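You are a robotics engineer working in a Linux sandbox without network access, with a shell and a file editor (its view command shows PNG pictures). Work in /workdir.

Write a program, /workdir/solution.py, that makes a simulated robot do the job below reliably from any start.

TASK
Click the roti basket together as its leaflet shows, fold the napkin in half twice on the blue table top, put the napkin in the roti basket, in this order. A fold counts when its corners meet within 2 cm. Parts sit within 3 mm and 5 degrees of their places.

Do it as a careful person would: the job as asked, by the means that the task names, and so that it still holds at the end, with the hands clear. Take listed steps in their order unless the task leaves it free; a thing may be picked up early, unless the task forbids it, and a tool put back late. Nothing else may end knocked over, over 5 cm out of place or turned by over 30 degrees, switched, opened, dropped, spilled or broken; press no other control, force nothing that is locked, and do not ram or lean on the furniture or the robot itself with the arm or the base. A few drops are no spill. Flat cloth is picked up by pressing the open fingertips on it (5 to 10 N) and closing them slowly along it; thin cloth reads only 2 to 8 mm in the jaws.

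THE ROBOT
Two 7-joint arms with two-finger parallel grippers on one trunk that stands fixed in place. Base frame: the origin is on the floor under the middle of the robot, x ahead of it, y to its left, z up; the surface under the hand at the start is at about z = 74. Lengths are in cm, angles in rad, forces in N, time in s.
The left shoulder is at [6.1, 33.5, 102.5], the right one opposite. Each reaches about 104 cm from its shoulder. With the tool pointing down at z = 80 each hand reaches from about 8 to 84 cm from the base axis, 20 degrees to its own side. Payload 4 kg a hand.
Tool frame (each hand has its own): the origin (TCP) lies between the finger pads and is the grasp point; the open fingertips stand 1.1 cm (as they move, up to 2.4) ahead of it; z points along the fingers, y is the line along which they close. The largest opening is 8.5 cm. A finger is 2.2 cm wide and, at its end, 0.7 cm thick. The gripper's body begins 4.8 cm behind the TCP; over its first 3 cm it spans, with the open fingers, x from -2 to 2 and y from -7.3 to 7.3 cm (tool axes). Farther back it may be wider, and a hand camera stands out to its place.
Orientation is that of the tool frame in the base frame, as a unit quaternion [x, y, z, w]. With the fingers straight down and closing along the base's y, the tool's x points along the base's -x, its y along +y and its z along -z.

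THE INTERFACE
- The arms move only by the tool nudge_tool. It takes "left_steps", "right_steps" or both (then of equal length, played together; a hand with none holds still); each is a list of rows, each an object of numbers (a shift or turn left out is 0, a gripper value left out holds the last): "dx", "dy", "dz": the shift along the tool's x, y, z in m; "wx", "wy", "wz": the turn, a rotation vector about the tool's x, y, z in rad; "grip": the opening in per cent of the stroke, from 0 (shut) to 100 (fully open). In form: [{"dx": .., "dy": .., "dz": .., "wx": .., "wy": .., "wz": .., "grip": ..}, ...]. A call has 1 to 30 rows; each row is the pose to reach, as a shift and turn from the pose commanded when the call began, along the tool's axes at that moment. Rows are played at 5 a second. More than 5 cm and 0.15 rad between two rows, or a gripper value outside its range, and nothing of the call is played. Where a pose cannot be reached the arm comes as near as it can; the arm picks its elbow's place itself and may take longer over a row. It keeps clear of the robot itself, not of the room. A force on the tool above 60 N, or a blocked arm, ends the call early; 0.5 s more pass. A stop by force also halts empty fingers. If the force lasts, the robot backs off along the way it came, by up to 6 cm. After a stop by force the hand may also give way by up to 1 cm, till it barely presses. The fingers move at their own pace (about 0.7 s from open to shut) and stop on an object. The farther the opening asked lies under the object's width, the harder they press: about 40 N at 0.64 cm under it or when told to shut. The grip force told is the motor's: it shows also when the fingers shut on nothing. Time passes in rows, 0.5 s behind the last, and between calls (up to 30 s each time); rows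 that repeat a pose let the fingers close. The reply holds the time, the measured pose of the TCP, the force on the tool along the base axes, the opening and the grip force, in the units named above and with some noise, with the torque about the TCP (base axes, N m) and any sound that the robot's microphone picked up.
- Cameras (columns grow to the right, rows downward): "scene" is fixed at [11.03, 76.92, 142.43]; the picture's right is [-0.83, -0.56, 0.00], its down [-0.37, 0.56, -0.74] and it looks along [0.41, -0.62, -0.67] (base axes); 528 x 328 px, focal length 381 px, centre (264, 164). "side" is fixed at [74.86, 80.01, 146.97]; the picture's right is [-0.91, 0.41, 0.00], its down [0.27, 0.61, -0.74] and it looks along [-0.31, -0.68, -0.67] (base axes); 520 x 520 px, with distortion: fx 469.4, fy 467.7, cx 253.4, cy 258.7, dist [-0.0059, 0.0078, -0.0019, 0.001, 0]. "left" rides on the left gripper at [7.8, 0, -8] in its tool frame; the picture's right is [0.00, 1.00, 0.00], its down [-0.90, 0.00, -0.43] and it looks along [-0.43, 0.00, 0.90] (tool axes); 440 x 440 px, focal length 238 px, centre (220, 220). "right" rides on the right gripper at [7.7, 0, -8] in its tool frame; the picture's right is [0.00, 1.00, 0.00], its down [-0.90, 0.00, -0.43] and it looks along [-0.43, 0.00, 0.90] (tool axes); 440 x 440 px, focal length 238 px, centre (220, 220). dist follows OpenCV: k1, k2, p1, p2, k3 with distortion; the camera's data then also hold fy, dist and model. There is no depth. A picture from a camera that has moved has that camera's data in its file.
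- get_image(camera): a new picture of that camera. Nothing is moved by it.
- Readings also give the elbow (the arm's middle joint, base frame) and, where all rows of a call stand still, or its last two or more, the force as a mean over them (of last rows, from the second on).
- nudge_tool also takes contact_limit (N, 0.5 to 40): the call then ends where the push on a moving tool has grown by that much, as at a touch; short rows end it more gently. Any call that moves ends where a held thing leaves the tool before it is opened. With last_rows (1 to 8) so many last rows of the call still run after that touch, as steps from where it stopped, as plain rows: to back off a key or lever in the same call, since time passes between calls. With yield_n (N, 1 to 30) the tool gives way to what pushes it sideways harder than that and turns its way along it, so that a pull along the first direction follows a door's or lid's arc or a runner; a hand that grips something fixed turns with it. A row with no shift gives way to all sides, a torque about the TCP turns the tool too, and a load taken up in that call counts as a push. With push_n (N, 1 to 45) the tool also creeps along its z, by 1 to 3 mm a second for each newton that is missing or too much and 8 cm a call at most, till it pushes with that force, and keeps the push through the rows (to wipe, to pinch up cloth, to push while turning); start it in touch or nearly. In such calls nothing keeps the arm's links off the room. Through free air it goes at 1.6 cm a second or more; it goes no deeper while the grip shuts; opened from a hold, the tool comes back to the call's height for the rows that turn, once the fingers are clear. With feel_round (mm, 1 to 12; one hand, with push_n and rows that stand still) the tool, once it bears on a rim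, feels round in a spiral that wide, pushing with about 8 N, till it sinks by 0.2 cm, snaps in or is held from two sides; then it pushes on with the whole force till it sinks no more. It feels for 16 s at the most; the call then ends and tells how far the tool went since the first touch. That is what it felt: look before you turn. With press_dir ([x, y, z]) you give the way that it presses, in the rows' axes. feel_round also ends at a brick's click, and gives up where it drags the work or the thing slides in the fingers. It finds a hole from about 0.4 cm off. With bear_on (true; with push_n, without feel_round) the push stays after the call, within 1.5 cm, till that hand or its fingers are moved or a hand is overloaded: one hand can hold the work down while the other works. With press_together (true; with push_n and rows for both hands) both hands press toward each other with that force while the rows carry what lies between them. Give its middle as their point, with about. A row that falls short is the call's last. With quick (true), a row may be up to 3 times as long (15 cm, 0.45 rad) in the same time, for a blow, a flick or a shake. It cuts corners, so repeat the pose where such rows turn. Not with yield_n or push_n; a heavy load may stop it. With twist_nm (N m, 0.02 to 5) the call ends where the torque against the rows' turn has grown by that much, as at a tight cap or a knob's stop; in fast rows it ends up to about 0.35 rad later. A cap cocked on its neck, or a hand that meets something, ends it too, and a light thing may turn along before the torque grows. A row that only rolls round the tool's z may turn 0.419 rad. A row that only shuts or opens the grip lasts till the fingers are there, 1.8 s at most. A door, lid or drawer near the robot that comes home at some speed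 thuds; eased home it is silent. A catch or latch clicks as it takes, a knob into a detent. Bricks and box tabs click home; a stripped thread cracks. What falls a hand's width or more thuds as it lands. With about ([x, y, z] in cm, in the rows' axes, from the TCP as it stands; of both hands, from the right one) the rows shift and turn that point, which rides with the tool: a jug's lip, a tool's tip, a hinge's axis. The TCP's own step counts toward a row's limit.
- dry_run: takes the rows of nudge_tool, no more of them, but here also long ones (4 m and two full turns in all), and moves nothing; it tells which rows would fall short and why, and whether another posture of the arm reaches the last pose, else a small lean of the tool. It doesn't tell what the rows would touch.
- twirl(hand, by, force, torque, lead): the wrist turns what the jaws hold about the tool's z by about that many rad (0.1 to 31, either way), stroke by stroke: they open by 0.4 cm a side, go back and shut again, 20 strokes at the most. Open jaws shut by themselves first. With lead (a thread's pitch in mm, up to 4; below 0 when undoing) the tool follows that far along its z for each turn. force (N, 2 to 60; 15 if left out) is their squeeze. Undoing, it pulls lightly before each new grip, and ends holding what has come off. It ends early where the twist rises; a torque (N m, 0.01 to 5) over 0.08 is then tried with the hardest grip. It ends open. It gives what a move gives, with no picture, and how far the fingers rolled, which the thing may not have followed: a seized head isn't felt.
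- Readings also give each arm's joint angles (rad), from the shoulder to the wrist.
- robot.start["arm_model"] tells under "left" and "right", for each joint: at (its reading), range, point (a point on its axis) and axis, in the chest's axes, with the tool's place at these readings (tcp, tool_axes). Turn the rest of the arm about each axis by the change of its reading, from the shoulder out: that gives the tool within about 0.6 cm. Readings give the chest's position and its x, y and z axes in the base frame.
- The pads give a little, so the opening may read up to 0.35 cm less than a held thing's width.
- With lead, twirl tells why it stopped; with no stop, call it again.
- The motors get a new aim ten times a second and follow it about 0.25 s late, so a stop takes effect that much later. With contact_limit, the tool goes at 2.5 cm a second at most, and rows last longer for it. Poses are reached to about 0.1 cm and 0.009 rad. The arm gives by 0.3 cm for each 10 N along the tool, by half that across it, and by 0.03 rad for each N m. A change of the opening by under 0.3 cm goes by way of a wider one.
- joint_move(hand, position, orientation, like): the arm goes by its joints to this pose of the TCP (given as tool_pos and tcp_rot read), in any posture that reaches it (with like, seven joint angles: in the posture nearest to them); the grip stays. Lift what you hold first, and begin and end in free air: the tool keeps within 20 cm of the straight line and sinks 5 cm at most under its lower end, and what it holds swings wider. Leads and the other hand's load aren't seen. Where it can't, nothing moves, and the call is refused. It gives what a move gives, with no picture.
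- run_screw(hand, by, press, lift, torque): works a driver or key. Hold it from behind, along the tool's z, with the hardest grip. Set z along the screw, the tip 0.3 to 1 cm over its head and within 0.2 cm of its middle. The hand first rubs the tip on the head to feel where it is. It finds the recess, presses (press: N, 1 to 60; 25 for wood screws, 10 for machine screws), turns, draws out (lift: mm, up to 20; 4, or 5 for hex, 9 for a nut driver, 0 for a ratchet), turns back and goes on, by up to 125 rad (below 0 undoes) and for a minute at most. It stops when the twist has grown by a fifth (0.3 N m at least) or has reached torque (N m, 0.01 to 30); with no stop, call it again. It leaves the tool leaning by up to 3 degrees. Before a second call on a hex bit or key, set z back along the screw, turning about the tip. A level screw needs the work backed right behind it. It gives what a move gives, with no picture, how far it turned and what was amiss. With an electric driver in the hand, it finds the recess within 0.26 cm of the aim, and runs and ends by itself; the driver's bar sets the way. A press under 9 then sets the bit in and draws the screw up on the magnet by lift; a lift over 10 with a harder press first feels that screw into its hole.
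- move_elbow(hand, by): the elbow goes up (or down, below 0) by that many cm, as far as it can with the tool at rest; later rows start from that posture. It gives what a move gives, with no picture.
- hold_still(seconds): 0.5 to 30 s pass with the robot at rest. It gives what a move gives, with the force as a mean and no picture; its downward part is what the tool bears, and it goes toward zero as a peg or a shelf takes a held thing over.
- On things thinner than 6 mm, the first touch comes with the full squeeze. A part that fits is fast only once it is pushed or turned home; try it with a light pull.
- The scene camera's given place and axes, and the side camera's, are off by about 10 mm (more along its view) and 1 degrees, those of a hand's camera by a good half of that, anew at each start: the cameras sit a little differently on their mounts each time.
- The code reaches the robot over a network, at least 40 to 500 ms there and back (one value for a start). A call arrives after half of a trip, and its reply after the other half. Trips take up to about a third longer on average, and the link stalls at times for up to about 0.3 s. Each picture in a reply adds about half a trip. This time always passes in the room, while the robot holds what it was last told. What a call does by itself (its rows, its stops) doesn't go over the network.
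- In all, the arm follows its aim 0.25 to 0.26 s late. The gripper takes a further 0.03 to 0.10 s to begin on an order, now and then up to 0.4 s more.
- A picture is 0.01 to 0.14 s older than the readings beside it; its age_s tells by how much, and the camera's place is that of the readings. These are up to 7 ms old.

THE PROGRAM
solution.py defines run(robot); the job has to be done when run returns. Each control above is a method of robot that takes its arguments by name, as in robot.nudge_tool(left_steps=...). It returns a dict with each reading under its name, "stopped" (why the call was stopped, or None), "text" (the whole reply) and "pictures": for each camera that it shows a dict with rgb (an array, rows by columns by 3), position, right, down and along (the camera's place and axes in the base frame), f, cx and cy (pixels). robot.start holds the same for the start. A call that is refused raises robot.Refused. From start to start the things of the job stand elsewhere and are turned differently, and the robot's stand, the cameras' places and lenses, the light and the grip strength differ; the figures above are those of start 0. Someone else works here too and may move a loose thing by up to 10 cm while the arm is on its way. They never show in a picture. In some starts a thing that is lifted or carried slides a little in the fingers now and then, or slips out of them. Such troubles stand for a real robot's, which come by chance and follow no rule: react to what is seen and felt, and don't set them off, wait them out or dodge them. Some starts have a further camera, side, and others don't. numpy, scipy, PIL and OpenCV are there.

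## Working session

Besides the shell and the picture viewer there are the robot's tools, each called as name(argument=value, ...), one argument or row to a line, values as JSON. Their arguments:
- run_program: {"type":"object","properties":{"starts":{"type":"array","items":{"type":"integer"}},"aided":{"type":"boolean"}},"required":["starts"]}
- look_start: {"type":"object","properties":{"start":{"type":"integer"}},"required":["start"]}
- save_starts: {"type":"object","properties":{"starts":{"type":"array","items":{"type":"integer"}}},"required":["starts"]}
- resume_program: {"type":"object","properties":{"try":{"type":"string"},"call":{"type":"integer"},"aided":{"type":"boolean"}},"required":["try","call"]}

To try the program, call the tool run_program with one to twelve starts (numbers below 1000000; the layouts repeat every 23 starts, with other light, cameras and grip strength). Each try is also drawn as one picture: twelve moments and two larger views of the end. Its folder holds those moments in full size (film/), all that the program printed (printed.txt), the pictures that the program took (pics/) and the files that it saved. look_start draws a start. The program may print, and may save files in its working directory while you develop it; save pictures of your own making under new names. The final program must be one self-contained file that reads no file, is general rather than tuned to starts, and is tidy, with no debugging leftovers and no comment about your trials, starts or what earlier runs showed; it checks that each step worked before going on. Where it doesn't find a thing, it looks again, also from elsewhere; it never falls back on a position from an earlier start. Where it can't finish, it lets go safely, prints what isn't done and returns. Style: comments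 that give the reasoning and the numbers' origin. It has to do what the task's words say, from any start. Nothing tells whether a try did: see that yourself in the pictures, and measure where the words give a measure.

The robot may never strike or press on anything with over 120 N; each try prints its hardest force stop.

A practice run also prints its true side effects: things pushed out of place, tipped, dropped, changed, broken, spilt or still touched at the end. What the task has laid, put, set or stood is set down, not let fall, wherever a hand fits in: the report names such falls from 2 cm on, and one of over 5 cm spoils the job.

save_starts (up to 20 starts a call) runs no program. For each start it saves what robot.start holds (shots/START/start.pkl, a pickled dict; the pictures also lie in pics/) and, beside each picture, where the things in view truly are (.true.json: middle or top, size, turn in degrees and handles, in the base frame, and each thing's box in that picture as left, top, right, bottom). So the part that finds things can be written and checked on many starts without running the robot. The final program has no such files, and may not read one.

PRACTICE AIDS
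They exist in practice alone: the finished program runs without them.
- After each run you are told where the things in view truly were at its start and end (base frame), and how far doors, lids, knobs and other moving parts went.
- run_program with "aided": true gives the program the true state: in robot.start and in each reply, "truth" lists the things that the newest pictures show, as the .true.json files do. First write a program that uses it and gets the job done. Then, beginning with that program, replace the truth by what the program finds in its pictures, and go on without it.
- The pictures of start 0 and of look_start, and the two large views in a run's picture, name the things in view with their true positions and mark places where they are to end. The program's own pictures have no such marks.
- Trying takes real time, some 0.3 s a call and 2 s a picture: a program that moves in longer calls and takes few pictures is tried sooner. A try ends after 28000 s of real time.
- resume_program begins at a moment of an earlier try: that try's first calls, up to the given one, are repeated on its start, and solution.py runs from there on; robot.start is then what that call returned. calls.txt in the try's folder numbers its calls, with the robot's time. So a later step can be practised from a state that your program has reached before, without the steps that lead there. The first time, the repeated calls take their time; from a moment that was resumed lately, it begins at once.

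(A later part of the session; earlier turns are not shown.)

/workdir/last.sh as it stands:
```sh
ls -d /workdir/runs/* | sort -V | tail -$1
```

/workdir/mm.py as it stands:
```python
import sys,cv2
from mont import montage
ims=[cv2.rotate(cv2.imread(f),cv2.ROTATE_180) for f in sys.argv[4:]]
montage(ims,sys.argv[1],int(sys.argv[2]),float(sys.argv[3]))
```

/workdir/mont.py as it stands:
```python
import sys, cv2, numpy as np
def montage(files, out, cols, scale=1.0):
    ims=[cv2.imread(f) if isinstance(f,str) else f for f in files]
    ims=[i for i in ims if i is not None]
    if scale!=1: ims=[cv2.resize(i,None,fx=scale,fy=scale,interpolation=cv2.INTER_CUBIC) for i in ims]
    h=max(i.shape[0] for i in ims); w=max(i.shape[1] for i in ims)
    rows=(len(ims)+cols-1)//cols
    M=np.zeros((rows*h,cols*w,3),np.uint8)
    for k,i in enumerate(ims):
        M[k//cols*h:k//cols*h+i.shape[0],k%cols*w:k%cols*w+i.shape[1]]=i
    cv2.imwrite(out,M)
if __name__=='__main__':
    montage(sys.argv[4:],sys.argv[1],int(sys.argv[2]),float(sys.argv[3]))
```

```bash
cd /workdir; mkdir -p old; mv e?.py old/
cat > p1_motion.py <<'EOF'
import cv2
import numpy as np
from scipy.optimize import least_squares
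from scipy.spatial.transform import Rotation

HANDS = ("left", "right")
UP = np.array([0.0, 0.0, 1.0])
TABLE = 74.0            # height of the table top, from the task sheet
TIP = 2.42              # nearly shut fingertips ahead of the TCP, by touch
STROKE = 8.53           # opening at grip 100
ROW_SHIFT = 4.5         # a row may shift 5 cm and turn 0.15 rad
ROW_TURN = 0.14
REACH = 72.0            # shoulder to wrist: 73.5 stretched, less a reserve


class Trouble(Exception):
    """A step did not work."""


# ------------------------------------------------------------------ geometry

def unit(v):
    return np.asarray(v, float) / np.linalg.norm(v)


def heading(degrees):
    a = np.radians(degrees)
    return np.array([np.cos(a), np.sin(a), 0.0])


def azimuth(v):
    return np.degrees(np.arctan2(v[1], v[0]))


def wrap(degrees, period=360.0):
    return (degrees + period / 2) % period - period / 2


def turn(axis, degrees):
    return Rotation.from_rotvec(unit(axis) * np.radians(degrees)).as_matrix()


def at_height(p, z):
    return np.array([p[0], p[1], z])


def down(side, lean=0.0, toward=None):
    """Tool axes with the fingers down and the camera on the azimuth `side`.

    The fingers then swing by `lean` degrees to the azimuth `toward`, which is
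    the camera's side if left out."""
    x = heading(side)
    axes = np.column_stack([x, np.cross(-UP, x), -UP])
    way = x if toward is None else heading(toward)
    return turn(np.cross(way, UP), lean) @ axes


class Pose:
    """A place `p` and axes `R`; a @ b is b, given in a's frame."""

    def __init__(self, p, R):
        self.p, self.R = np.array(p, float), np.array(R, float)

    def __matmul__(self, other):
        return Pose(self.point(other.p), self.R @ other.R)

    def point(self, local):
        return self.p + np.asarray(local, float) @ self.R.T

    def local(self, point):
        return (np.asarray(point, float) - self.p) @ self.R

    def inverse(self):
        return Pose(-self.p @ self.R, self.R.T)

    def shifted(self, by):
        return Pose(self.p + by, self.R)

    def backed(self, cm):
        return self.shifted(-cm * self.R[:, 2])

    @property
    def yaw(self):
        return azimuth(self.R[:, 0])


def flat(x, y, yaw, z=TABLE):
    return Pose([x, y, z], turn(UP, yaw))


def tips_at(point, axes):
    return Pose(point, axes).backed(TIP)


def between(a, b, step=ROW_SHIFT, extra_turns=0, rows=1):
    """Poses on the straight way from a to b. The tool's z swings the short
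    way; the roll about it can take whole turns more or less."""
    normal = np.cross(a.R[:, 2], b.R[:, 2])
    sine = np.linalg.norm(normal)
    swing = normal / max(sine, 1e-9) * np.arctan2(sine, a.R[:, 2] @ b.R[:, 2])
    swung = Rotation.from_rotvec(swing).as_matrix() @ a.R
    roll = Rotation.from_matrix(swung.T @ b.R).as_rotvec()[2]
    roll += 2 * np.pi * extra_turns
    count = max(rows, np.linalg.norm(b.p - a.p) / step,
                np.hypot(np.linalg.norm(swing), roll) / ROW_TURN)
    count = int(np.ceil(count))
    return [Pose(a.p + (b.p - a.p) * f,
                 Rotation.from_rotvec(swing * f).as_matrix() @ a.R
                 @ Rotation.from_rotvec([0, 0, roll * f]).as_matrix())
            for f in np.arange(1, count + 1) / count]


# ---------------------------------------------------------------------- arms

class Arms:
    """Moves the hands to poses in the base frame."""

    def __init__(self, robot):
        self.robot = robot
        self.reply = robot.start
        self.shoulder, self.roll_sign = {}, {}
        for hand in HANDS:
            model = robot.start["arm_model"][hand]
            joint = np.array(model["point"])
            self.shoulder[hand] = joint[1] + robot.start["chest position"]
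            self.upper_arm = np.linalg.norm(joint[3] - joint[1])
            self.forearm = np.linalg.norm(joint[5] - joint[3])
            self.hand_length = np.linalg.norm(model["tcp"] - joint[5])
            # The right arm counts its last joint the other way round.
            self.roll_sign[hand] = np.sign(np.dot(model["axis"][6], -UP))

    def pose(self, hand):
        axes = Rotation.from_quat(self.reply[hand + "_tcp_rot"]).as_matrix()
        return Pose(self.reply[hand + "_tool_pos"], axes)

    def opening(self, hand):
        return self.reply[hand + "_opening"]

    def posture(self, hand, pose):
        """Shoulder-to-wrist distance, wrist bend and wrist roll (degrees) of
        the arm at this pose, with the elbow straight up."""
        wrist = pose.backed(self.hand_length).p
        span = np.linalg.norm(wrist - self.shoulder[hand])
        along = (wrist - self.shoulder[hand]) / span
        a, b = self.upper_arm, self.forearm
        d = np.clip(span, a - b + 0.1, a + b - 0.1)
        foot = (a * a - b * b + d * d) / (2 * d)
        rise = unit(UP - along * along[2]) * np.sqrt(a * a - foot * foot)
        fore = unit((d - foot) * along - rise) @ pose.R
        return span, np.degrees(np.arccos(fore[2])), -azimuth(fore)

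    def strain(self, hand, pose):
        """Near 0 for an easy pose, over 1 for one at the arm's limits."""
        span, bend, roll = self.posture(hand, pose)
        # The elbow folds to 24 cm, the wrist bends 117 and rolls 175 degrees;
        # past 150 the arm swings its elbow far out to spare the wrist.
        return max((span - REACH + 6) / 6, (31 - span) / 5, (bend - 102) / 12,
                   (abs(roll) - 110) / 45, 0.0)

    def route(self, hand, goals, step=ROW_SHIFT):
        """Poses through the goals, rolling the way that the wrist can go."""
        here = self.pose(hand)
        joint = self.reply[hand + "_joint angles"][6] * self.roll_sign[hand]
        roll = np.degrees(joint)
        roll += wrap(self.posture(hand, here)[2] - roll)
        poses = []
        for goal in goals:
            for pose in between(here, goal):
                roll += wrap(self.posture(hand, pose)[2] - roll)
            # A little overwinding is better than a whole turn on a short way.
            turns = -round(roll / 360) if abs(roll) > 190 else 0
            poses += between(here, goal, step, turns)
            here, roll = goal, roll + 360 * turns
        return poses

    def nudge(self, **arguments):
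        self.reply = self.robot.nudge_tool(**arguments)
        return self.reply

    def play(self, paths, grip=None, **options):
        """Runs the hands through lists of poses of equal length. Returns
        whether they got to the end."""
        count = len(next(iter(paths.values())))
        done = 0
        while done < count:
            # 21 rows turn less than half a turn, so no rotation vector flips.
            batch = min(21, count - done)
            starts = {hand: self.pose(hand) for hand in paths}
            lead = max(len(between(starts[h], paths[h][done])) for h in paths)
            if lead > 1:
                batch = 1
            steps = {}
            for hand, start in starts.items():
                poses = between(start, paths[hand][done], rows=lead)
                poses += paths[hand][done + 1:done + batch]
                steps[hand + "_steps"] = [self.row(start, pose, grip)
                                          for pose in poses[:21]]
            self.nudge(**steps, **options)
            if self.reply["stopped"] or "out of reach" in self.reply["text"]:
                return False
            done += batch if lead <= 21 else 0
        return True

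    @staticmethod
    def row(start, pose, grip):
        step = start.inverse() @ pose
        numbers = [*step.p / 100, *Rotation.from_matrix(step.R).as_rotvec()]
        row = dict(zip(("dx", "dy", "dz", "wx", "wy", "wz"), map(float, numbers)))
        if grip is not None:
            row["grip"] = float(min(100, 100 * grip / STROKE))
        return row

    def move(self, hand, *goals, step=ROW_SHIFT, **options):
        return self.play({hand: self.route(hand, goals, step)}, **options)

    def move_both(self, goals, step=ROW_SHIFT, **options):
        """Straight to the goals, all hands in the same time."""
        rows = max(len(between(self.pose(h), g, step)) for h, g in goals.items())
        return self.play({h: between(self.pose(h), g, step, rows=rows)
                          for h, g in goals.items()}, **options)

    def grip(self, hands, opening):
        row = {"grip": float(min(100, 100 * opening / STROKE))}
        self.nudge(**{hand + "_steps": [row] for hand in hands})
EOF
cat > dev.py <<'EOF'

# ---- dev helpers
import os,sys,pickle,traceback,time
np.set_printoptions(precision=2,suppress=True,linewidth=200)
def variant():
    sys.stdout=open('log.txt','w',buffering=1)
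    return int(os.getcwd().split('start')[-1])//23
def say(a,tag,*hs):
    r=a.reply
    for h in hs or HANDS:
        print(tag,h[0],r['t'],r[h+'_tool_pos'],'F',r[h+'_wrist_force'],'op',r[h+'_opening'],r[h+'_grasp_force'],'q',np.array(r[h+'_joint angles']),(r['stopped'] or '')[:60],[l[:150] for l in r['text'].split('\n') if 'reach' in l or 'heard' in l])
def shot(a,c,name=None):
    r=a.robot.get_image(camera=c); p=r['pictures'][c]
    if r.get('truth'): a.truth=r['truth']
    if name:
        cv2.imwrite(name+'.png',p['rgb'][...,::-1])
        pickle.dump(dict(cam=c,pic=p,truth=r.get('truth'),last={k:v for k,v in a.reply.items() if k!='pictures'}),open(name+'.pkl','wb'))
    return p
def tru(a,name): return [t for t in a.truth if t['name']==name and 'centre' in t]
def nap(a,name=None,cam='side'):
    shot(a,cam,name); t=tru(a,'napkin')
    if t:
        c=np.array(t[0]['own_corners'])
        print(name,t[0]['own_corners'],t[0]['top_z'],t[0].get('lies_open'),'d',np.array([np.linalg.norm(c[i]-c[j]) for i,j in((0,3),(1,2),(0,1),(2,3),(0,2),(1,3))])); return c
def run(robot):
    k=variant()
    try: main(robot,k)
    except Exception: traceback.print_exc(file=sys.stdout)
EOF
cat > c1.py <<'EOF'
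def pinch(a,S,W,F=7,n=10):
    T={h:p.shifted(0.7*UP) for h,p in S.items()}
    ok=a.move_both(T,step=2,grip=W); a.move_both(T)
    a.nudge(**{h+'_steps':[{}]*7 for h in S},push_n=F)
    rows=[{}]*2+[{'grip':x} for x in np.linspace(W/STROKE*100,0,n)]+[{'grip':0}]*4
    a.nudge(**{h+'_steps':rows for h in S},push_n=F); say(a,'pinched',*S)
def lay(a,S,d,shift,H=18.0,run=21.0,tag=''):
    if len(S)==2:
        h0,h1=S; u=unit(S[h1].p-S[h0].p); S={h0:S[h0].shifted(0.1*u),h1:S[h1].shifted(-0.1*u)}
    ok=a.play({h:[p.shifted(shift*f+H*f*UP) for f in np.linspace(0.05,1,16)] for h,p in S.items()}); say(a,f'up {ok}',*S)
    ok=a.play({h:[p.shifted(shift+d*run*f+(H+(0.6-H)*f)*UP) for f in np.linspace(0.03,1,21)] for h,p in S.items()}); say(a,f'dn {ok}',*S)
    release(a,S,d)
def release(a,S,d):
    E={h:a.pose(h) for h in S}
    a.play({h:[E[h]]*3 for h in S},grip=2.1)
    a.play({h:[E[h].shifted(d*4*f+2.5*f*UP) for f in np.linspace(0.1,1,8)]+[E[h].shifted(d*4+(2.5+8*f)*UP) for f in np.linspace(0.3,1,3)] for h in S})
def main(robot,k):
    a=Arms(robot)
    W2,IN,T=[(4.5,2.5,0),(4.5,2.5,1),(4.5,2.0,2),(4.5,2.0,3),(5.0,2.5,4),(5.0,2.5,5),(5.5,2.5,6),(5.5,2.0,7)][k%8]; print('variant',k,W2,IN,T)
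    A,B,C,D=nap(a)
    ml,mr=(A+D)/2,(B+C)/2; u=unit(at_height(ml-mr,0)); yaw=azimuth(u)
    S={'left':tips_at(ml-3*u,down(yaw)),'right':tips_at(mr+3*u,down(yaw+180))}
    for h in S: a.move(h,S[h].shifted(9*UP),grip=4.4)
    say(a,'over'); pinch(a,S,4.4)
    lay(a,S,heading(180),np.array([14.,0,0]),tag='1')
    c=nap(a,'f1')
    e=c.mean(0); u=unit(at_height(c[0]+c[3]-c[1]-c[2],0)); v=np.cross(u,UP); yaw=azimuth(v)
    S={'right':tips_at(e-12.3*v+0.15*UP,down(yaw+180,-12)),'left':tips_at(e-IN*v+0.15*UP,down(yaw,-12))}
    a.move('left',Pose([56,22,88],S['left'].R))
    for h in S: a.move(h,S[h].backed(8),grip=W2); say(a,'over',h)
    pinch(a,S,W2); nap(a,'n2s')
    lay(a,S,-u,u*17,tag='2'); 
    a.move('right',Pose([45,-30,92],down(-90))); a.move('left',Pose([57,3,90],down(0)),grip=8.5); c=nap(a,'f2','left')
    a.move('left',Pose([45,30,92],down(0)))
    t=tru(a,'napkin')[0]; print(t['corners']); K=np.array(t['corners']); m=K.mean(0); m[2]=74.3
    ext=lambda d:np.sort((K-m)@d)[2:].mean()
    cu,cv,ov,ou=ext(-u),ext(-v),ext(v),ext(u); print('ext',cu,cv,ov,ou)
    # pinch point, closing direction, width, drag direction (pointing away from the napkin's middle)
    P,close,W,d=[(m-u*(cu-1.5),u,5,-u),(m-u*(cu-3.0),u,4.5,-u),(m-u*(cu-2.5),v,5,-u),(m,u,5,None),
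                 (m-u*(cu-2.8)-v*(cv-2.8),unit(u-v),4.5,-unit(u+v)),(m-u*(cu-2)-v*(cv-2),unit(u+v),5,-unit(u+v)),
                 (m+u*(ou-3)+v*(ov-3),unit(u-v),4.5,unit(u+v)),(m-v*(cv-1.5),v,5,-v)][T]
    h='right'; bk=tru(a,'roti basket')[0] if tru(a,'roti basket') else robot.start['truth'][0]; bc=np.array([*bk['centre'][:2],75.2])
    best=None
    for s in (90,-90):
        G=tips_at(P,down(azimuth(close)+s))
        for q in range(4):
            Rq=turn(UP,bk['yaw']+90*q-azimuth(u)); E=Pose(bc+Rq@(G.p-m),Rq@G.R)
            cost=max(a.strain(h,G),a.strain(h,E))+0.001*abs(wrap(bk['yaw']+90*q-azimuth(u)))
            if best is None or cost<best[0]: best=cost,G,E,Rq
    _,G,E,Rq=best
    a.move(h,G.shifted(8*UP),grip=W); pinch(a,{h:G},W,8); shot(a,h,'t0')
    if d is None: H=14; d=np.zeros(3); run=0
    else: H=min(np.linalg.norm(P-m)+(10.6 if T in(4,5,6) else 7.5),22)+5; run=H-5
    a.move(h,G.shifted(H*UP),step=1.2); nap(a,'t1'); d=Rq@d
    a.move(h,E.shifted(-d*run+(H-1)*UP),step=2); say(a,'carried',h)
    a.move(h,E.shifted(-d*run+(H-4)*UP),E.shifted(1.0*UP),step=1); say(a,'laid',h); nap(a,'t2')
    a.grip([h],2.1); a.move(h,E.shifted(3*UP+d*0.5),E.shifted(10*UP),step=1)
    a.move(h,Pose(bc+[0,0,14],down(0)),grip=8.5); nap(a,'t3',h)
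EOF
cat p1_motion.py dev.py c1.py > solution.py; python -c "import solution"
```

```text
(no output)
```

run_program(
  starts=[0,23,46,69,92,115,138,161],
  aided=true,
)

```text
start 0: the program ran to its end; ended at 144 s after 48 calls; force stops 0; side effects: none; picture: runs/015_start0/film.png
truly, at the start (base frame, cm): roti basket middle [57.6, -37.9, 76.2], turned -93.0 degrees; steam grid middle [49.2, 22.5, 74.8], turned 91.0 degrees; steam grid middle [48.7, 42.1, 74.8], turned 159.0 degrees; basket handle middle [68.0, 33.8, 77.2], turned -90.0 degrees; rim trim middle [43.7, -29.8, 74.6], turned -89.0 degrees; basket handle middle [68.0, 26.8, 77.2], turned -90.0 degrees; rim trim middle [74.8, -32.1, 74.6], turned -77.0 degrees; napkin middle [57.6, -2.8, 74.0], its own corners [[41.2, 12.2, 74.1], [42.6, -18.0, 74.1], [73.0, -17.3, 74.2], [71.6, 13.0, 74.1]], 100% lying open; blue table top top [70.0, -6.7, 74.0], turned -90.0 degrees; roti basket top [57.6, -37.9, 75.2], turned -93.0 degrees; roti basket leaflet middle [86.2, 4.4, 87.3], turned -90.0 degrees
truly, at the end (base frame, cm): roti basket middle [57.6, -37.9, 76.2], turned -93.0 degrees; steam grid middle [49.2, 22.5, 74.8], turned 91.0 degrees; steam grid middle [48.7, 42.1, 74.8], turned 159.0 degrees; basket handle middle [68.0, 33.8, 77.2], turned -90.0 degrees; rim trim middle [43.7, -29.8, 74.6], turned -89.0 degrees; basket handle middle [68.0, 26.8, 77.2], turned -90.0 degrees; rim trim middle [74.8, -32.1, 74.6], turned -77.0 degrees; napkin middle [57.3, -39.1, 75.2], its own corners [[65.1, -31.6, 74.5], [64.0, -32.1, 74.5], [66.0, -34.6, 74.5], [64.3, -32.3, 74.7]], 27% lying open; blue table top top [70.0, -6.7, 74.0], turned -90.0 degrees; roti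 basket top [57.6, -37.9, 75.2], turned -93.0 degrees

start 23: the program ran to its end; ended at 129 s after 48 calls; force stops 0; side effects: none; picture: runs/015_start23/film.png
truly, at the start (base frame, cm): roti basket middle [57.6, -37.9, 76.2], turned -93.0 degrees; steam grid middle [49.2, 22.5, 74.8], turned 91.0 degrees; steam grid middle [48.7, 42.1, 74.8], turned 159.0 degrees; basket handle middle [68.0, 33.8, 77.2], turned -90.0 degrees; rim trim middle [43.7, -29.8, 74.6], turned -89.0 degrees; basket handle middle [68.0, 26.8, 77.2], turned -90.0 degrees; rim trim middle [74.8, -32.1, 74.6], turned -77.0 degrees; napkin middle [57.6, -2.8, 74.0], its own corners [[41.2, 12.2, 74.1], [42.6, -18.0, 74.1], [73.0, -17.3, 74.2], [71.6, 13.0, 74.1]], 100% lying open; blue table top top [70.0, -6.7, 74.0], turned -90.0 degrees; roti basket top [57.6, -37.9, 75.2], turned -93.0 degrees; roti basket leaflet middle [86.2, 4.4, 87.3], turned -90.0 degrees
truly, at the end (base frame, cm): roti basket middle [57.6, -37.9, 76.2], turned -93.0 degrees; steam grid middle [49.2, 22.5, 74.8], turned 91.0 degrees; steam grid middle [48.7, 42.1, 74.8], turned 159.0 degrees; basket handle middle [68.0, 33.8, 77.2], turned -90.0 degrees; rim trim middle [43.7, -29.8, 74.6], turned -89.0 degrees; basket handle middle [68.0, 26.8, 77.2], turned -90.0 degrees; rim trim middle [74.8, -32.1, 74.6], turned -77.0 degrees; napkin middle [55.6, -38.0, 75.5], its own corners [[59.3, -29.7, 74.7], [57.7, -28.4, 74.9], [61.1, -28.1, 75.0], [60.6, -31.5, 75.2]], 27% lying open; blue table top top [70.0, -6.7, 74.0], turned -90.0 degrees; roti basket top [57.6, -37.9, 75.2], turned -93.0 degrees

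start 46: the program ran to its end; ended at 133 s after 48 calls; force stops 0; side effects: none; picture: runs/015_start46/film.png
truly, at the start (base frame, cm): roti basket middle [57.6, -37.9, 76.2], turned -93.0 degrees; steam grid middle [49.2, 22.5, 74.8], turned 91.0 degrees; steam grid middle [48.7, 42.1, 74.8], turned 159.0 degrees; basket handle middle [68.0, 33.8, 77.2], turned -90.0 degrees; rim trim middle [43.7, -29.8, 74.6], turned -89.0 degrees; basket handle middle [68.0, 26.8, 77.2], turned -90.0 degrees; rim trim middle [74.8, -32.1, 74.6], turned -77.0 degrees; napkin middle [57.6, -2.8, 74.0], its own corners [[41.2, 12.2, 74.1], [42.6, -18.0, 74.1], [73.0, -17.3, 74.2], [71.6, 13.0, 74.1]], 100% lying open; blue table top top [70.0, -6.7, 74.0], turned -90.0 degrees; roti basket top [57.6, -37.9, 75.2], turned -93.0 degrees
truly, at the end (base frame, cm): roti basket middle [57.6, -37.9, 76.2], turned -93.0 degrees; steam grid middle [49.2, 22.5, 74.8], turned 91.0 degrees; steam grid middle [48.7, 42.1, 74.8], turned 159.0 degrees; basket handle middle [68.0, 33.8, 77.2], turned -90.0 degrees; rim trim middle [43.7, -29.8, 74.6], turned -89.0 degrees; basket handle middle [68.0, 26.8, 77.2], turned -90.0 degrees; rim trim middle [74.8, -32.1, 74.6], turned -77.0 degrees; napkin middle [56.7, -39.1, 76.0], its own corners [[57.9, -30.2, 74.5], [52.3, -29.0, 74.5], [59.5, -31.2, 74.5], [65.4, -36.3, 75.0]], 22% lying open; blue table top top [70.0, -6.7, 74.0], turned -90.0 degrees; roti basket top [57.6, -37.9, 75.2], turned -93.0 degrees

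start 69: the program ran to its end; ended at 93 s after 45 calls; force stops 0; side effects: none; picture: runs/015_start69/film.png
truly, at the start (base frame, cm): roti basket middle [57.6, -37.9, 76.2], turned -93.0 degrees; steam grid middle [49.2, 22.5, 74.8], turned 91.0 degrees; steam grid middle [48.7, 42.1, 74.8], turned 159.0 degrees; basket handle middle [68.0, 33.8, 77.2], turned -90.0 degrees; rim trim middle [43.7, -29.8, 74.6], turned -89.0 degrees; basket handle middle [68.0, 26.8, 77.2], turned -90.0 degrees; rim trim middle [74.8, -32.1, 74.6], turned -77.0 degrees; napkin middle [57.6, -2.8, 74.0], its own corners [[41.2, 12.2, 74.1], [42.6, -18.0, 74.1], [73.0, -17.3, 74.2], [71.6, 13.0, 74.1]], 100% lying open; blue table top top [70.0, -6.7, 74.0], turned -90.0 degrees; roti basket top [57.6, -37.9, 75.2], turned -93.0 degrees; roti basket leaflet middle [86.2, 4.4, 87.3], turned -90.0 degrees
truly, at the end (base frame, cm): roti basket middle [57.6, -37.9, 76.2], turned -93.0 degrees; steam grid middle [49.2, 22.5, 74.8], turned 91.0 degrees; steam grid middle [48.7, 42.1, 74.8], turned 159.0 degrees; basket handle middle [68.0, 33.8, 77.2], turned -90.0 degrees; rim trim middle [43.7, -29.8, 74.6], turned -89.0 degrees; basket handle middle [68.0, 26.8, 77.2], turned -90.0 degrees; rim trim middle [74.8, -32.1, 74.6], turned -77.0 degrees; napkin middle [69.0, -0.4, 75.1], its own corners [[69.8, 15.3, 74.1], [69.0, -14.0, 74.1], [69.5, -14.3, 74.1], [74.0, 13.1, 74.1]], 31% lying open; blue table top top [70.0, -6.7, 74.0], turned -90.0 degrees; roti basket top [57.6, -37.9, 75.2], turned -93.0 degrees

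start 92: the program ran to its end; ended at 128 s after 47 calls; force stops 0; side effects: none; picture: runs/015_start92/film.png
truly, at the start (base frame, cm): roti basket middle [57.6, -37.9, 76.2], turned -93.0 degrees; steam grid middle [49.2, 22.5, 74.8], turned 91.0 degrees; steam grid middle [48.7, 42.1, 74.8], turned 159.0 degrees; basket handle middle [68.0, 33.8, 77.2], turned -90.0 degrees; rim trim middle [43.7, -29.8, 74.6], turned -89.0 degrees; basket handle middle [68.0, 26.8, 77.2], turned -90.0 degrees; rim trim middle [74.8, -32.1, 74.6], turned -77.0 degrees; napkin middle [57.6, -2.8, 74.0], its own corners [[41.2, 12.2, 74.1], [42.6, -18.0, 74.1], [73.0, -17.3, 74.2], [71.6, 13.0, 74.1]], 100% lying open; blue table top top [70.0, -6.7, 74.0], turned -90.0 degrees; roti basket top [57.6, -37.9, 75.2], turned -93.0 degrees
truly, at the end (base frame, cm): roti basket middle [57.6, -37.9, 76.2], turned -93.0 degrees; steam grid middle [49.2, 22.5, 74.8], turned 91.0 degrees; steam grid middle [48.7, 42.1, 74.8], turned 159.0 degrees; basket handle middle [68.0, 33.8, 77.2], turned -90.0 degrees; rim trim middle [43.7, -29.8, 74.6], turned -89.0 degrees; basket handle middle [68.0, 26.8, 77.2], turned -90.0 degrees; rim trim middle [74.8, -32.1, 74.6], turned -77.0 degrees; napkin middle [55.9, -39.4, 75.6], its own corners [[62.0, -30.5, 74.5], [58.4, -30.2, 74.6], [63.6, -36.6, 74.5], [61.3, -32.5, 75.1]], 24% lying open; blue table top top [70.0, -6.7, 74.0], turned -90.0 degrees; roti basket top [57.6, -37.9, 75.2], turned -93.0 degrees

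start 115: the program ran to its end; ended at 138 s after 47 calls; force stops 0; side effects: none; picture: runs/015_start115/film.png
truly, at the start (base frame, cm): roti basket middle [57.6, -37.9, 76.2], turned -93.0 degrees; steam grid middle [49.3, 22.5, 74.8], turned 91.0 degrees; steam grid middle [48.8, 42.1, 74.8], turned 159.0 degrees; basket handle middle [68.0, 33.7, 77.2], turned -90.0 degrees; rim trim middle [43.7, -29.9, 74.6], turned -89.0 degrees; basket handle middle [68.0, 26.8, 77.2], turned -90.0 degrees; rim trim middle [74.8, -32.1, 74.6], turned -77.0 degrees; napkin middle [57.6, -2.8, 74.0], its own corners [[41.3, 12.2, 74.1], [42.6, -18.1, 74.1], [73.0, -17.3, 74.2], [71.6, 12.9, 74.1]], 100% lying open; blue table top top [70.0, -6.7, 74.0], turned -90.0 degrees; roti basket top [57.6, -37.9, 75.2], turned -93.0 degrees
truly, at the end (base frame, cm): roti basket middle [57.6, -37.9, 76.2], turned -93.0 degrees; steam grid middle [49.3, 22.5, 74.8], turned 91.0 degrees; steam grid middle [48.8, 42.1, 74.8], turned 159.0 degrees; basket handle middle [68.0, 33.7, 77.2], turned -90.0 degrees; rim trim middle [43.7, -29.9, 74.6], turned -89.0 degrees; basket handle middle [68.0, 26.8, 77.2], turned -90.0 degrees; napkin middle [55.7, -38.6, 75.2], its own corners [[58.9, -28.6, 74.5], [60.4, -29.9, 74.8], [63.0, -31.2, 74.5], [61.6, -31.4, 74.7]], 28% lying open; blue table top top [70.0, -6.7, 74.0], turned -90.0 degrees; roti basket top [57.6, -37.9, 75.2], turned -93.0 degrees

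start 138: the program ran to its end; ended at 147 s after 49 calls; force stops 0; side effects: none; picture: runs/015_start138/film.png
truly, at the start (base frame, cm): roti basket middle [57.6, -37.9, 76.2], turned -93.0 degrees; steam grid middle [49.2, 22.5, 74.8], turned 91.0 degrees; steam grid middle [48.7, 42.1, 74.8], turned 159.0 degrees; basket handle middle [68.0, 33.8, 77.2], turned -90.0 degrees; rim trim middle [43.7, -29.8, 74.6], turned -89.0 degrees; basket handle middle [68.0, 26.8, 77.2], turned -90.0 degrees; rim trim middle [74.8, -32.1, 74.6], turned -77.0 degrees; napkin middle [57.6, -2.8, 74.0], its own corners [[41.2, 12.2, 74.1], [42.6, -18.0, 74.1], [73.0, -17.3, 74.2], [71.6, 13.0, 74.1]], 100% lying open; blue table top top [70.0, -6.7, 74.0], turned -90.0 degrees; roti basket top [57.6, -37.9, 75.2], turned -93.0 degrees; roti basket leaflet middle [86.2, 4.4, 87.3], turned -90.0 degrees
truly, at the end (base frame, cm): roti basket middle [57.6, -37.9, 76.2], turned -93.0 degrees; steam grid middle [49.2, 22.5, 74.8], turned 91.0 degrees; steam grid middle [48.7, 42.1, 74.8], turned 159.0 degrees; basket handle middle [68.0, 33.8, 77.2], turned -90.0 degrees; rim trim middle [43.7, -29.8, 74.6], turned -89.0 degrees; basket handle middle [68.0, 26.8, 77.2], turned -90.0 degrees; rim trim middle [74.8, -32.1, 74.6], turned -77.0 degrees; napkin middle [53.1, -39.7, 76.6], its own corners [[59.8, -29.0, 74.5], [54.9, -42.0, 74.6], [55.6, -38.6, 74.8], [65.3, -32.7, 74.5]], 26% lying open; blue table top top [70.0, -6.7, 74.0], turned -90.0 degrees; roti basket top [57.6, -37.9, 75.2], turned -93.0 degrees

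start 161: the program ran to its end; ended at 126 s after 49 calls; force stops 0; side effects: none; picture: runs/015_start161/film.png
truly, at the start (base frame, cm): roti basket middle [57.6, -37.9, 76.2], turned -93.0 degrees; steam grid middle [49.2, 22.5, 74.8], turned 91.0 degrees; steam grid middle [48.7, 42.1, 74.8], turned 159.0 degrees; basket handle middle [68.0, 33.8, 77.2], turned -90.0 degrees; rim trim middle [43.7, -29.8, 74.6], turned -89.0 degrees; basket handle middle [68.0, 26.8, 77.2], turned -90.0 degrees; rim trim middle [74.8, -32.1, 74.6], turned -77.0 degrees; napkin middle [57.6, -2.8, 74.0], its own corners [[41.2, 12.2, 74.1], [42.6, -18.0, 74.1], [73.0, -17.3, 74.2], [71.6, 13.0, 74.1]], 100% lying open; blue table top top [70.0, -6.7, 74.0], turned -90.0 degrees; roti basket top [57.6, -37.9, 75.2], turned -93.0 degrees
truly, at the end (base frame, cm): roti basket middle [57.6, -37.9, 76.2], turned -93.0 degrees; steam grid middle [49.2, 22.5, 74.8], turned 91.0 degrees; steam grid middle [48.7, 42.1, 74.8], turned 159.0 degrees; basket handle middle [68.0, 33.8, 77.2], turned -90.0 degrees; rim trim middle [43.7, -29.8, 74.6], turned -89.0 degrees; basket handle middle [68.0, 26.8, 77.2], turned -90.0 degrees; rim trim middle [74.8, -32.1, 74.6], turned -77.0 degrees; napkin middle [57.6, -40.1, 76.1], its own corners [[59.9, -28.0, 74.5], [61.2, -36.5, 75.5], [62.7, -36.9, 75.7], [61.0, -30.5, 74.6]], 28% lying open; blue table top top [70.0, -6.7, 74.0], turned -90.0 degrees; roti basket top [57.6, -37.9, 75.2], turned -93.0 degrees
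```

```bash
cd /workdir; for d in $(sh last.sh 8); do grep -E "variant|^f1|^f2|^t3|False|Error" $d/log.txt | cut -c1-250 | sed -E 's/\[\[.*\]\]//'; done; grep -E "pinched|over" runs/015_start0/log.txt | cut -c1-200;  python mm.py v/m.png 4 0.7 $(for s in 0 23 46 92 115 138 161; do echo runs/015_start$s/f2.png runs/015_start$s/t3.png; done)
```

```text
variant 0 4.5 2.5 0
f1  75.6 0.53 d [ 0.46  0.47 30.25 30.18 30.57 29.86]
f2  76.5 0.26 d [0.9  0.62 1.22 1.24 1.8  0.64]
t3  77.5 0.27 d [1.08 3.2  1.21 2.87 3.13 0.41]
variant 1 4.5 2.5 1
f1  75.8 0.52 d [ 0.83  1.31 30.2  30.14 30.93 29.4 ]
f2  76.7 0.27 d [2.05 2.86 1.39 0.76 2.36 2.27]
t3  78.8 0.27 d [2.28 3.41 2.07 3.44 2.43 4.26]
variant 2 4.5 2.0 2
f1  75.5 0.53 d [ 0.57  0.54 30.33 30.27 30.65 29.95]
f2  77.8 0.36 d [ 5.66 14.86  9.9   1.66  7.23 13.9 ]
t3  79.2 0.22 d [ 9.68  7.53  5.73  7.81  1.89 15.  ]
variant 3 4.5 2.0 3
up False l 33.5 [68.7, 9.39, 91.75] F [0.5, -0.1, 0.1] op 0.2 31.8 q [ 0.55  1.06  0.74  0.63 -0.63  1.59 -1.76]  ['right hand out of reach, approached as far as the arm can: row 14 (row 14: joint 1 at its end (1 is at the shoulder); short by 1.0 cm 
up False r 33.5 [69.07, -14.64, 91.21] F [0.5, 0.2, 0.3] op 0.22 31.6 q [ 3.06 -1.28  1.58  0.77  1.35  1.77 -2.24]  ['right hand out of reach, approached as far as the arm can: row 14 (row 14: joint 1 at its end (1 is at the shoulder); short by 1.0 
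dn False l 34.3 [69.9, 9.5, 93.96] F [0.1, 0.2, -1.1] op 0.2 31.6 q [ 0.5   1.08  0.73  0.48 -0.64  1.68 -1.8 ]  ['right hand out of reach, approached as far as the arm can: row 1 (row 1: joint 1 at its end (1 is at the shoulder); short by 3.3 cm and
dn False r 34.3 [69.16, -14.69, 91.33] F [0.5, 1.5, -0.1] op 0.22 31.6 q [ 3.06 -1.26  1.62  0.77  1.32  1.76 -2.23]  ['right hand out of reach, approached as far as the arm can: row 1 (row 1: joint 1 at its end (1 is at the shoulder); short by 3.3 c
f1  78.1 0.31 d [ 4.74  0.58 29.31 27.77 29.6  27.56]
up False r 54.1 [60.29, -5.75, 89.85] F [0.1, 0.6, -0.4] op 4.51 0.0 q [ 3.06 -1.22  1.6   1.28  1.35  1.59  0.04]  ['right hand out of reach, approached as far as the arm can: row 1 (row 1: joint 1 at its end (1 is at the shoulder); short by 0.6 cm 
up False l 54.1 [66.66, 4.88, 82.95] F [0.2, -1.0, 0.8] op 4.47 0.0 q [ 0.41  1.4   0.47  0.04 -0.53  1.9  -0.31]  ['right hand out of reach, approached as far as the arm can: row 1 (row 1: joint 1 at its end (1 is at the shoulder); short by 0.6 cm a
dn False r 55.0 [60.31, -5.75, 89.9] F [0.3, -0.4, 0.2] op 4.51 0.1 q [ 3.06 -1.23  1.57  1.28  1.37  1.62  0.03]  ['right hand out of reach, approached as far as the arm can: row 1 (row 1: joint 1 at its end (1 is at the shoulder); short by 1.8 cm a
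dn False l 55.0 [66.91, 5.81, 83.67] F [-0.2, -0.2, 0.7] op 4.47 0.0 q [ 0.4   1.39  0.47  0.04 -0.53  1.91 -0.3 ]  ['right hand out of reach, approached as far as the arm can: row 1 (row 1: joint 1 at its end (1 is at the shoulder); short by 1.8 cm 
f2  78.1 0.31 d [ 4.74  0.58 29.31 27.77 29.6  27.56]
t3  78.1 0.31 d [ 4.74  0.58 29.31 27.77 29.6  27.56]
variant 4 5.0 2.5 4
f1  75.6 0.53 d [ 0.65  0.44 30.32 30.27 30.64 29.95]
f2  77.3 0.29 d [1.81 4.3  3.18 3.41 5.19 2.37]
t3  79.1 0.24 d [2.2  8.25 3.61 4.74 6.31 3.73]
variant 5 5.0 2.5 5
f1  75.6 0.53 d [ 0.57  0.41 30.33 30.17 30.55 29.95]
f2  77.1 0.27 d [1.86 2.01 0.91 0.88 2.48 1.26]
t3  78.0 0.28 d [3.89 2.92 2.01 1.43 4.85 1.92]
variant 6 5.5 2.5 6
f1  75.6 0.53 d [ 0.65  0.49 30.34 30.2  30.57 29.97]
f2  76.8 0.29 d [3.75 0.94 4.71 1.89 5.45 1.  ]
t3  80.5 0.26 d [ 6.63  3.48 13.89 11.36 10.48 13.95]
variant 7 5.5 2.0 7
f1  75.8 0.52 d [ 0.64  1.57 30.1  30.26 30.85 29.5 ]
f2  77.5 0.26 d [1.16 3.85 1.21 3.77 4.83 1.  ]
t3  79.5 0.28 d [2.73 1.57 8.66 6.71 9.41 6.07]
over l 17.7 [56.57, 9.59, 85.62] F [-0.3, 0.2, 0.0] op 4.48 0.1 q [ 0.76  0.81  0.61  1.38 -0.48  1.09 -1.7 ]  []
over r 17.7 [57.69, -14.65, 85.57] F [0.2, 0.2, -0.2] op 4.39 0.0 q [ 0.43  0.74  0.16  1.4  -0.12  1.   -1.77]  []
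pinched l 28.1 [56.76, 9.52, 76.52] F [0.2, 0.2, 6.6] op 0.19 40.2 q [ 0.74  0.95  0.56  1.44 -0.57  0.92 -1.63]  []
pinched r 28.1 [57.74, -14.55, 76.51] F [-0.9, -0.5, 8.5] op 0.13 39.8 q [ 0.42  0.88  0.14  1.47 -0.16  0.8  -1.75]  []
over r 55.1 [48.89, -2.42, 84.45] F [-0.6, 0.0, 0.8] op 4.49 0.1 q [ 0.17  0.83 -0.88  1.68  0.98  0.95  1.76]  []
over l 57.5 [63.04, -1.75, 84.51] F [-0.6, 0.0, 0.4] op 4.49 0.0 q [ 0.51  1.32  0.2   0.18 -0.3   1.82 -0.56]  []
pinched r 73.2 [50.9, -2.33, 76.75] F [-0.8, 0.4, 6.7] op 0.41 5.7 q [ 0.21  0.95 -0.76  1.69  1.12  0.81  1.67]  []
pinched l 73.2 [61.27, -1.76, 76.68] F [-0.3, -0.1, 8.1] op 0.42 7.5 q [ 0.55  1.26  0.18  0.59 -0.29  1.48 -0.48]  []
pinched r 121.6 [55.98, -5.81, 76.64] F [1.5, -1.9, 7.1] op 0.5 10.3 q [ 0.38  0.93 -0.22  1.38  0.23  0.86 -0.6 ]  []
```

View /workdir/v/m.png

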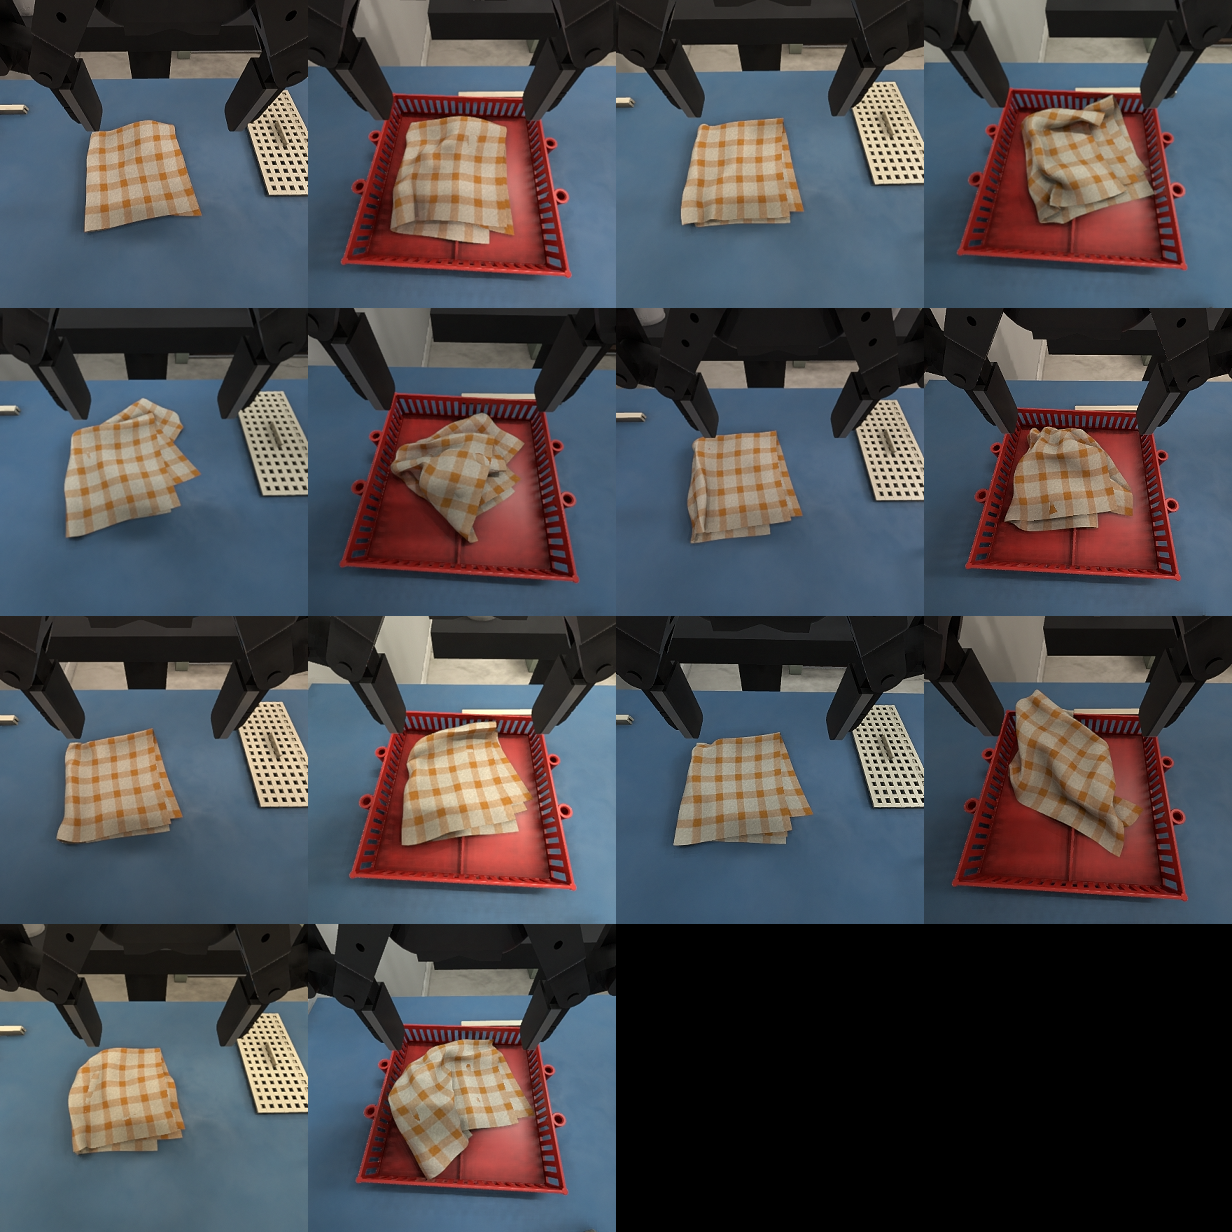

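```bash
cd /workdir; head -7 runs/015_start69/log.txt | cut -c1-200; ls runs/015_start69 runs/015_start69/pics | head -30; head -20 runs/015_start69/printed.txt; for s in 0 23 46 92 115 138 161; do grep -E "^over|^up|^dn" runs/015_start$s/log.txt | sed -n '1,2p;7,10p' | sed -E 's/F \[[^]]*\]//' | cut -c1-130; echo; done
```

```text
variant 3 4.5 2.0 3
None [[41.2, 12.2, 74.1], [42.6, -18.0, 74.1], [73.0, -17.3, 74.2], [71.6, 13.0, 74.1]] 74.2 1.0 d [30.41 30.41 30.23 30.33 43.38 42.45]
over l 16.3 [56.6, 9.66, 85.69] F [0.1, -0.3, -0.1] op 4.4 0.1 q [ 0.84  0.86  0.79  1.39 -0.62  1.15 -1.59]  []
over r 16.3 [57.6, -14.53, 85.33] F [-0.3, -0.7, 0.6] op 4.44 0.2 q [ 3.02 -0.88  2.33  1.43  0.67  1.11 -2.33]  []
pinched l 29.8 [56.76, 9.59, 76.53] F [-0.8, 0.3, 8.6] op 0.32 4.3 q [ 0.81  0.98  0.7   1.45 -0.71  0.97 -1.54]  []
pinched r 29.8 [57.75, -14.59, 76.52] F [-1.2, 0.3, 6.5] op 0.22 31.6 q [ 3.05 -1.01  2.41  1.48  0.77  0.96 -2.4 ]  []
up False l 33.5 [68.7, 9.39, 91.75] F [0.5, -0.1, 0.1] op 0.2 31.8 q [ 0.55  1.06  0.74  0.63 -0.63  1.59 -1.76]  ['right hand out of reach, approached as far as the arm can: row 14 (row 14: joint 1 a
runs/015_start69:
calls.txt
f1.pkl
f1.png
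f2.pkl
f2.png
film
film.png
log.txt
n2s.pkl
n2s.png
pics
printed.txt
solution.py
t0.pkl
t0.png
t1.pkl
t1.png
t2.pkl
t2.png
t3.pkl
t3.png

runs/015_start69/pics:
000_left.json
000_left.png
000_right.json
000_right.png
000_scene.json
000_scene.png
over l 17.7 [56.57, 9.59, 85.62]  op 4.48 0.1 q [ 0.76  0.81  0.61  1.38 -0.48  1.09 -1.7 ]  []
over r 17.7 [57.69, -14.65, 85.57]  op 4.39 0.0 q [ 0.43  0.74  0.16  1.4  -0.12  1.   -1.77]  []
over r 55.1 [48.89, -2.42, 84.45]  op 4.49 0.1 q [ 0.17  0.83 -0.88  1.68  0.98  0.95  1.76]  []
over l 57.5 [63.04, -1.75, 84.51]  op 4.49 0.0 q [ 0.51  1.32  0.2   0.18 -0.3   1.82 -0.56]  []
up True r 78.0 [49.64, 14.55, 94.04]  op 0.24 39.9 q [ 0.56  0.94 -0.87  1.01  0.86  1.38  1.9 ]  []
up True l 78.0 [60.26, 15.16, 94.11]  op 0.39 6.3 q [ 0.19  0.89 -0.24  0.86  0.1   1.61 -0.43]  []

over l 16.5 [56.61, 9.54, 85.62]  op 4.42 0.0 q [ 0.83  0.85  0.76  1.38 -0.6   1.15 -1.61]  []
over r 16.5 [57.73, -14.68, 85.56]  op 4.4 0.0 q [ 0.35  0.74  0.02  1.41 -0.02  0.99 -1.84]  []
over r 52.8 [48.6, -2.46, 84.55]  op 4.48 0.1 q [ 0.13  0.87 -0.98  1.69  1.05  1.01  1.67]  []
over l 55.2 [62.71, -2.19, 84.66]  op 4.49 0.0 q [ 0.53  1.32  0.28  0.19 -0.38  1.82 -0.52]  []
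up True r 74.3 [49.7, 14.45, 94.23]  op 0.35 5.4 q [ 0.54  0.96 -0.97  1.    0.95  1.43  1.84]  []
up True l 74.3 [60.34, 14.96, 94.12]  op 0.34 14.5 q [ 0.18  0.9  -0.29  0.84  0.14  1.62 -0.42]  []

over l 11.8 [56.55, 9.7, 85.52]  op 4.39 0.0 q [ 0.82  0.85  0.76  1.38 -0.61  1.15 -1.6 ]  []
over r 11.8 [57.58, -14.52, 85.69]  op 4.4 0.1 q [ 0.63  0.78  0.52  1.41 -0.41  1.06 -1.56]  []
over r 47.6 [49.13, -2.79, 84.67]  op 4.47 0.1 q [ 0.29  0.72 -0.61  1.7   0.76  0.79  1.91]  []
over l 52.6 [63.41, -1.89, 84.27]  op 4.48 0.0 q [ 0.48  1.4  -0.77  0.06  0.65  1.87 -0.6 ]  []
up True r 68.2 [49.71, 14.31, 94.07]  op 0.2 39.0 q [ 0.64  0.87 -0.63  1.02  0.67  1.3   1.98]  []
up True l 68.2 [60.88, 15.02, 94.24]  op 0.14 39.9 q [ 0.03  1.02 -0.81  0.78  0.54  1.72 -0.63]  []

over l 11.6 [56.57, 9.58, 85.56]  op 4.4 0.0 q [ 0.81  0.84  0.73  1.38 -0.58  1.14 -1.63]  []
over r 11.6 [57.7, -14.66, 85.46]  op 4.38 0.1 q [ 0.65  0.79  0.56  1.41 -0.44  1.06 -1.53]  []
over r 44.9 [49.11, -2.68, 84.52]  op 4.95 0.1 q [ 0.33  0.71 -0.56  1.69  0.72  0.79  1.94]  []
over l 47.4 [63.27, -1.93, 84.75]  op 5.01 0.0 q [ 0.5   1.37  0.28  0.05 -0.39  1.89 -0.56]  []
up True r 65.7 [50.09, 14.41, 94.21]  op 0.19 44.7 q [ 0.65  0.86 -0.59  1.01  0.64  1.3   2.  ]  []
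up True l 65.7 [60.5, 15.02, 94.07]  op 0.23 44.9 q [ 0.19  0.91 -0.24  0.82  0.1   1.64 -0.42]  []

over l 12.1 [56.47, 9.53, 85.61]  op 4.42 0.1 q [ 0.78  0.82  0.66  1.39 -0.53  1.11 -1.66]  []
over r 12.1 [57.7, -14.71, 85.55]  op 4.36 0.0 q [ 0.55  0.76  0.37  1.41 -0.29  1.03 -1.64]  []
over r 48.4 [48.99, -2.72, 84.48]  op 4.94 0.0 q [ 0.25  0.75 -0.71  1.69  0.84  0.86  1.84]  []
over l 51.2 [63.15, -2.02, 84.49]  op 5.03 0.2 q [ 0.51  1.34  0.2   0.13 -0.31  1.84 -0.56]  []
up True r 69.8 [49.57, 14.37, 94.33]  op 0.23 41.3 q [ 0.6   0.88 -0.73  1.03  0.74  1.32  1.94]  []
up True l 69.8 [60.19, 15.11, 94.19]  op 0.24 40.2 q [ 0.21  0.88 -0.2   0.86  0.07  1.6  -0.41]  []

over l 17.3 [56.41, 9.54, 85.65]  op 4.47 0.1 q [ 0.78  0.81  0.63  1.39 -0.5   1.1  -1.68]  []
over r 17.3 [57.62, -14.59, 85.75]  op 4.41 0.2 q [ 0.35  0.73  0.01  1.41 -0.01  1.   -1.85]  []
over r 58.5 [48.95, -2.76, 84.6]  op 5.49 0.0 q [ 0.09  0.89 -1.02  1.69  1.08  1.03  1.71]  []
over l 60.9 [62.87, -1.93, 84.42]  op 5.5 0.1 q [ 0.52  1.33  0.21  0.18 -0.31  1.83 -0.56]  []
up True r 80.3 [49.51, 14.17, 94.18]  op 0.24 36.1 q [ 0.52  0.96 -0.99  1.03  0.96  1.42  1.86]  []
up True l 80.3 [60.04, 15.25, 94.29]  op 0.23 35.4 q [ 0.21  0.87 -0.18  0.88  0.06  1.59 -0.42]  []

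over l 16.1 [56.63, 9.52, 85.57]  op 4.37 0.0 q [ 0.73  0.81  0.55  1.37 -0.45  1.09 -1.72]  []
over r 16.1 [57.63, -14.67, 85.46]  op 4.44 0.0 q [ 0.36  0.74  0.04  1.41 -0.04  0.99 -1.84]  []
over r 49.6 [48.53, -2.49, 84.47]  op 5.47 0.1 q [ 0.14  0.86 -0.96  1.69  1.04  1.    1.67]  []
over l 51.9 [63.12, -1.93, 84.51]  op 5.46 0.1 q [ 0.5   1.36  0.12  0.1  -0.23  1.86 -0.55]  []
up True r 64.5 [49.75, 14.54, 94.09]  op 0.21 25.8 q [ 0.55  0.96 -0.94  1.    0.92  1.42  1.86]  []
up True l 64.5 [60.73, 14.9, 94.06]  op 0.27 9.0 q [ 0.17  0.92 -0.33  0.81  0.17  1.64 -0.44]  []
```

save_starts(
  starts=[69],
)

```text
shots/69: start.pkl, pics/000_scene.true.json, pics/000_right.true.json, pics/000_left.true.json, pics/000_side.true.json
```

```bash
cd /workdir; python - <<'EOF'
import pickle,numpy as np
s=pickle.load(open('shots/69/start.pkl','rb'))
print(s['text'][:900]); print(s['arm_model']['right']['axis'])
EOF
```

```text
t: 0.0
left_tool_pos: [45.8, 4.12, 99.68]
left_tcp_rot: [0.0, 1.0, 0.0, 0.0]
left_wrist_force: [0.3, 0.2, 0.2]
left_wrist_torque: [-0.03, -0.02, 0.02]
left_opening: 8.51
left_grasp_force: 0.0
left_joint angles: [0.414, 0.501, -0.344, 1.389, 0.169, 1.281, 2.375]
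left_elbow: [24.68, 25.4, 139.38]
right_tool_pos: [42.45, -33.98, 108.68]
right_tcp_rot: [0.0, 1.0, 0.0, 0.001]
right_wrist_force: [0.1, 0.1, -0.3]
right_wrist_torque: [0.0, 0.0, -0.01]
right_opening: 8.52
right_grasp_force: 0.1
right_joint angles: [2.068, -0.658, 1.347, 1.618, 0.642, 1.667, 2.436]
right_elbow: [19.16, -54.8, 136.07]
chest position: [0.01, 0.01, 102.48]
chest axes: [[1.0, 0.0004, 0.0], [-0.0004, 1.0, 0.0], [0.0, 0.0, 1.0]]
[[0.0, 0.0, 1.0], [-0.8788, -0.4772, 0.0], [-0.2916, 0.537, -0.7916], [-0.5635, 0.5723, 0.5958], [-0.7582, -0.6447, -0.0978], [-0.6477, 0.7619, -0.0008], [-0.0015, -0.0002, 1.0]]
```

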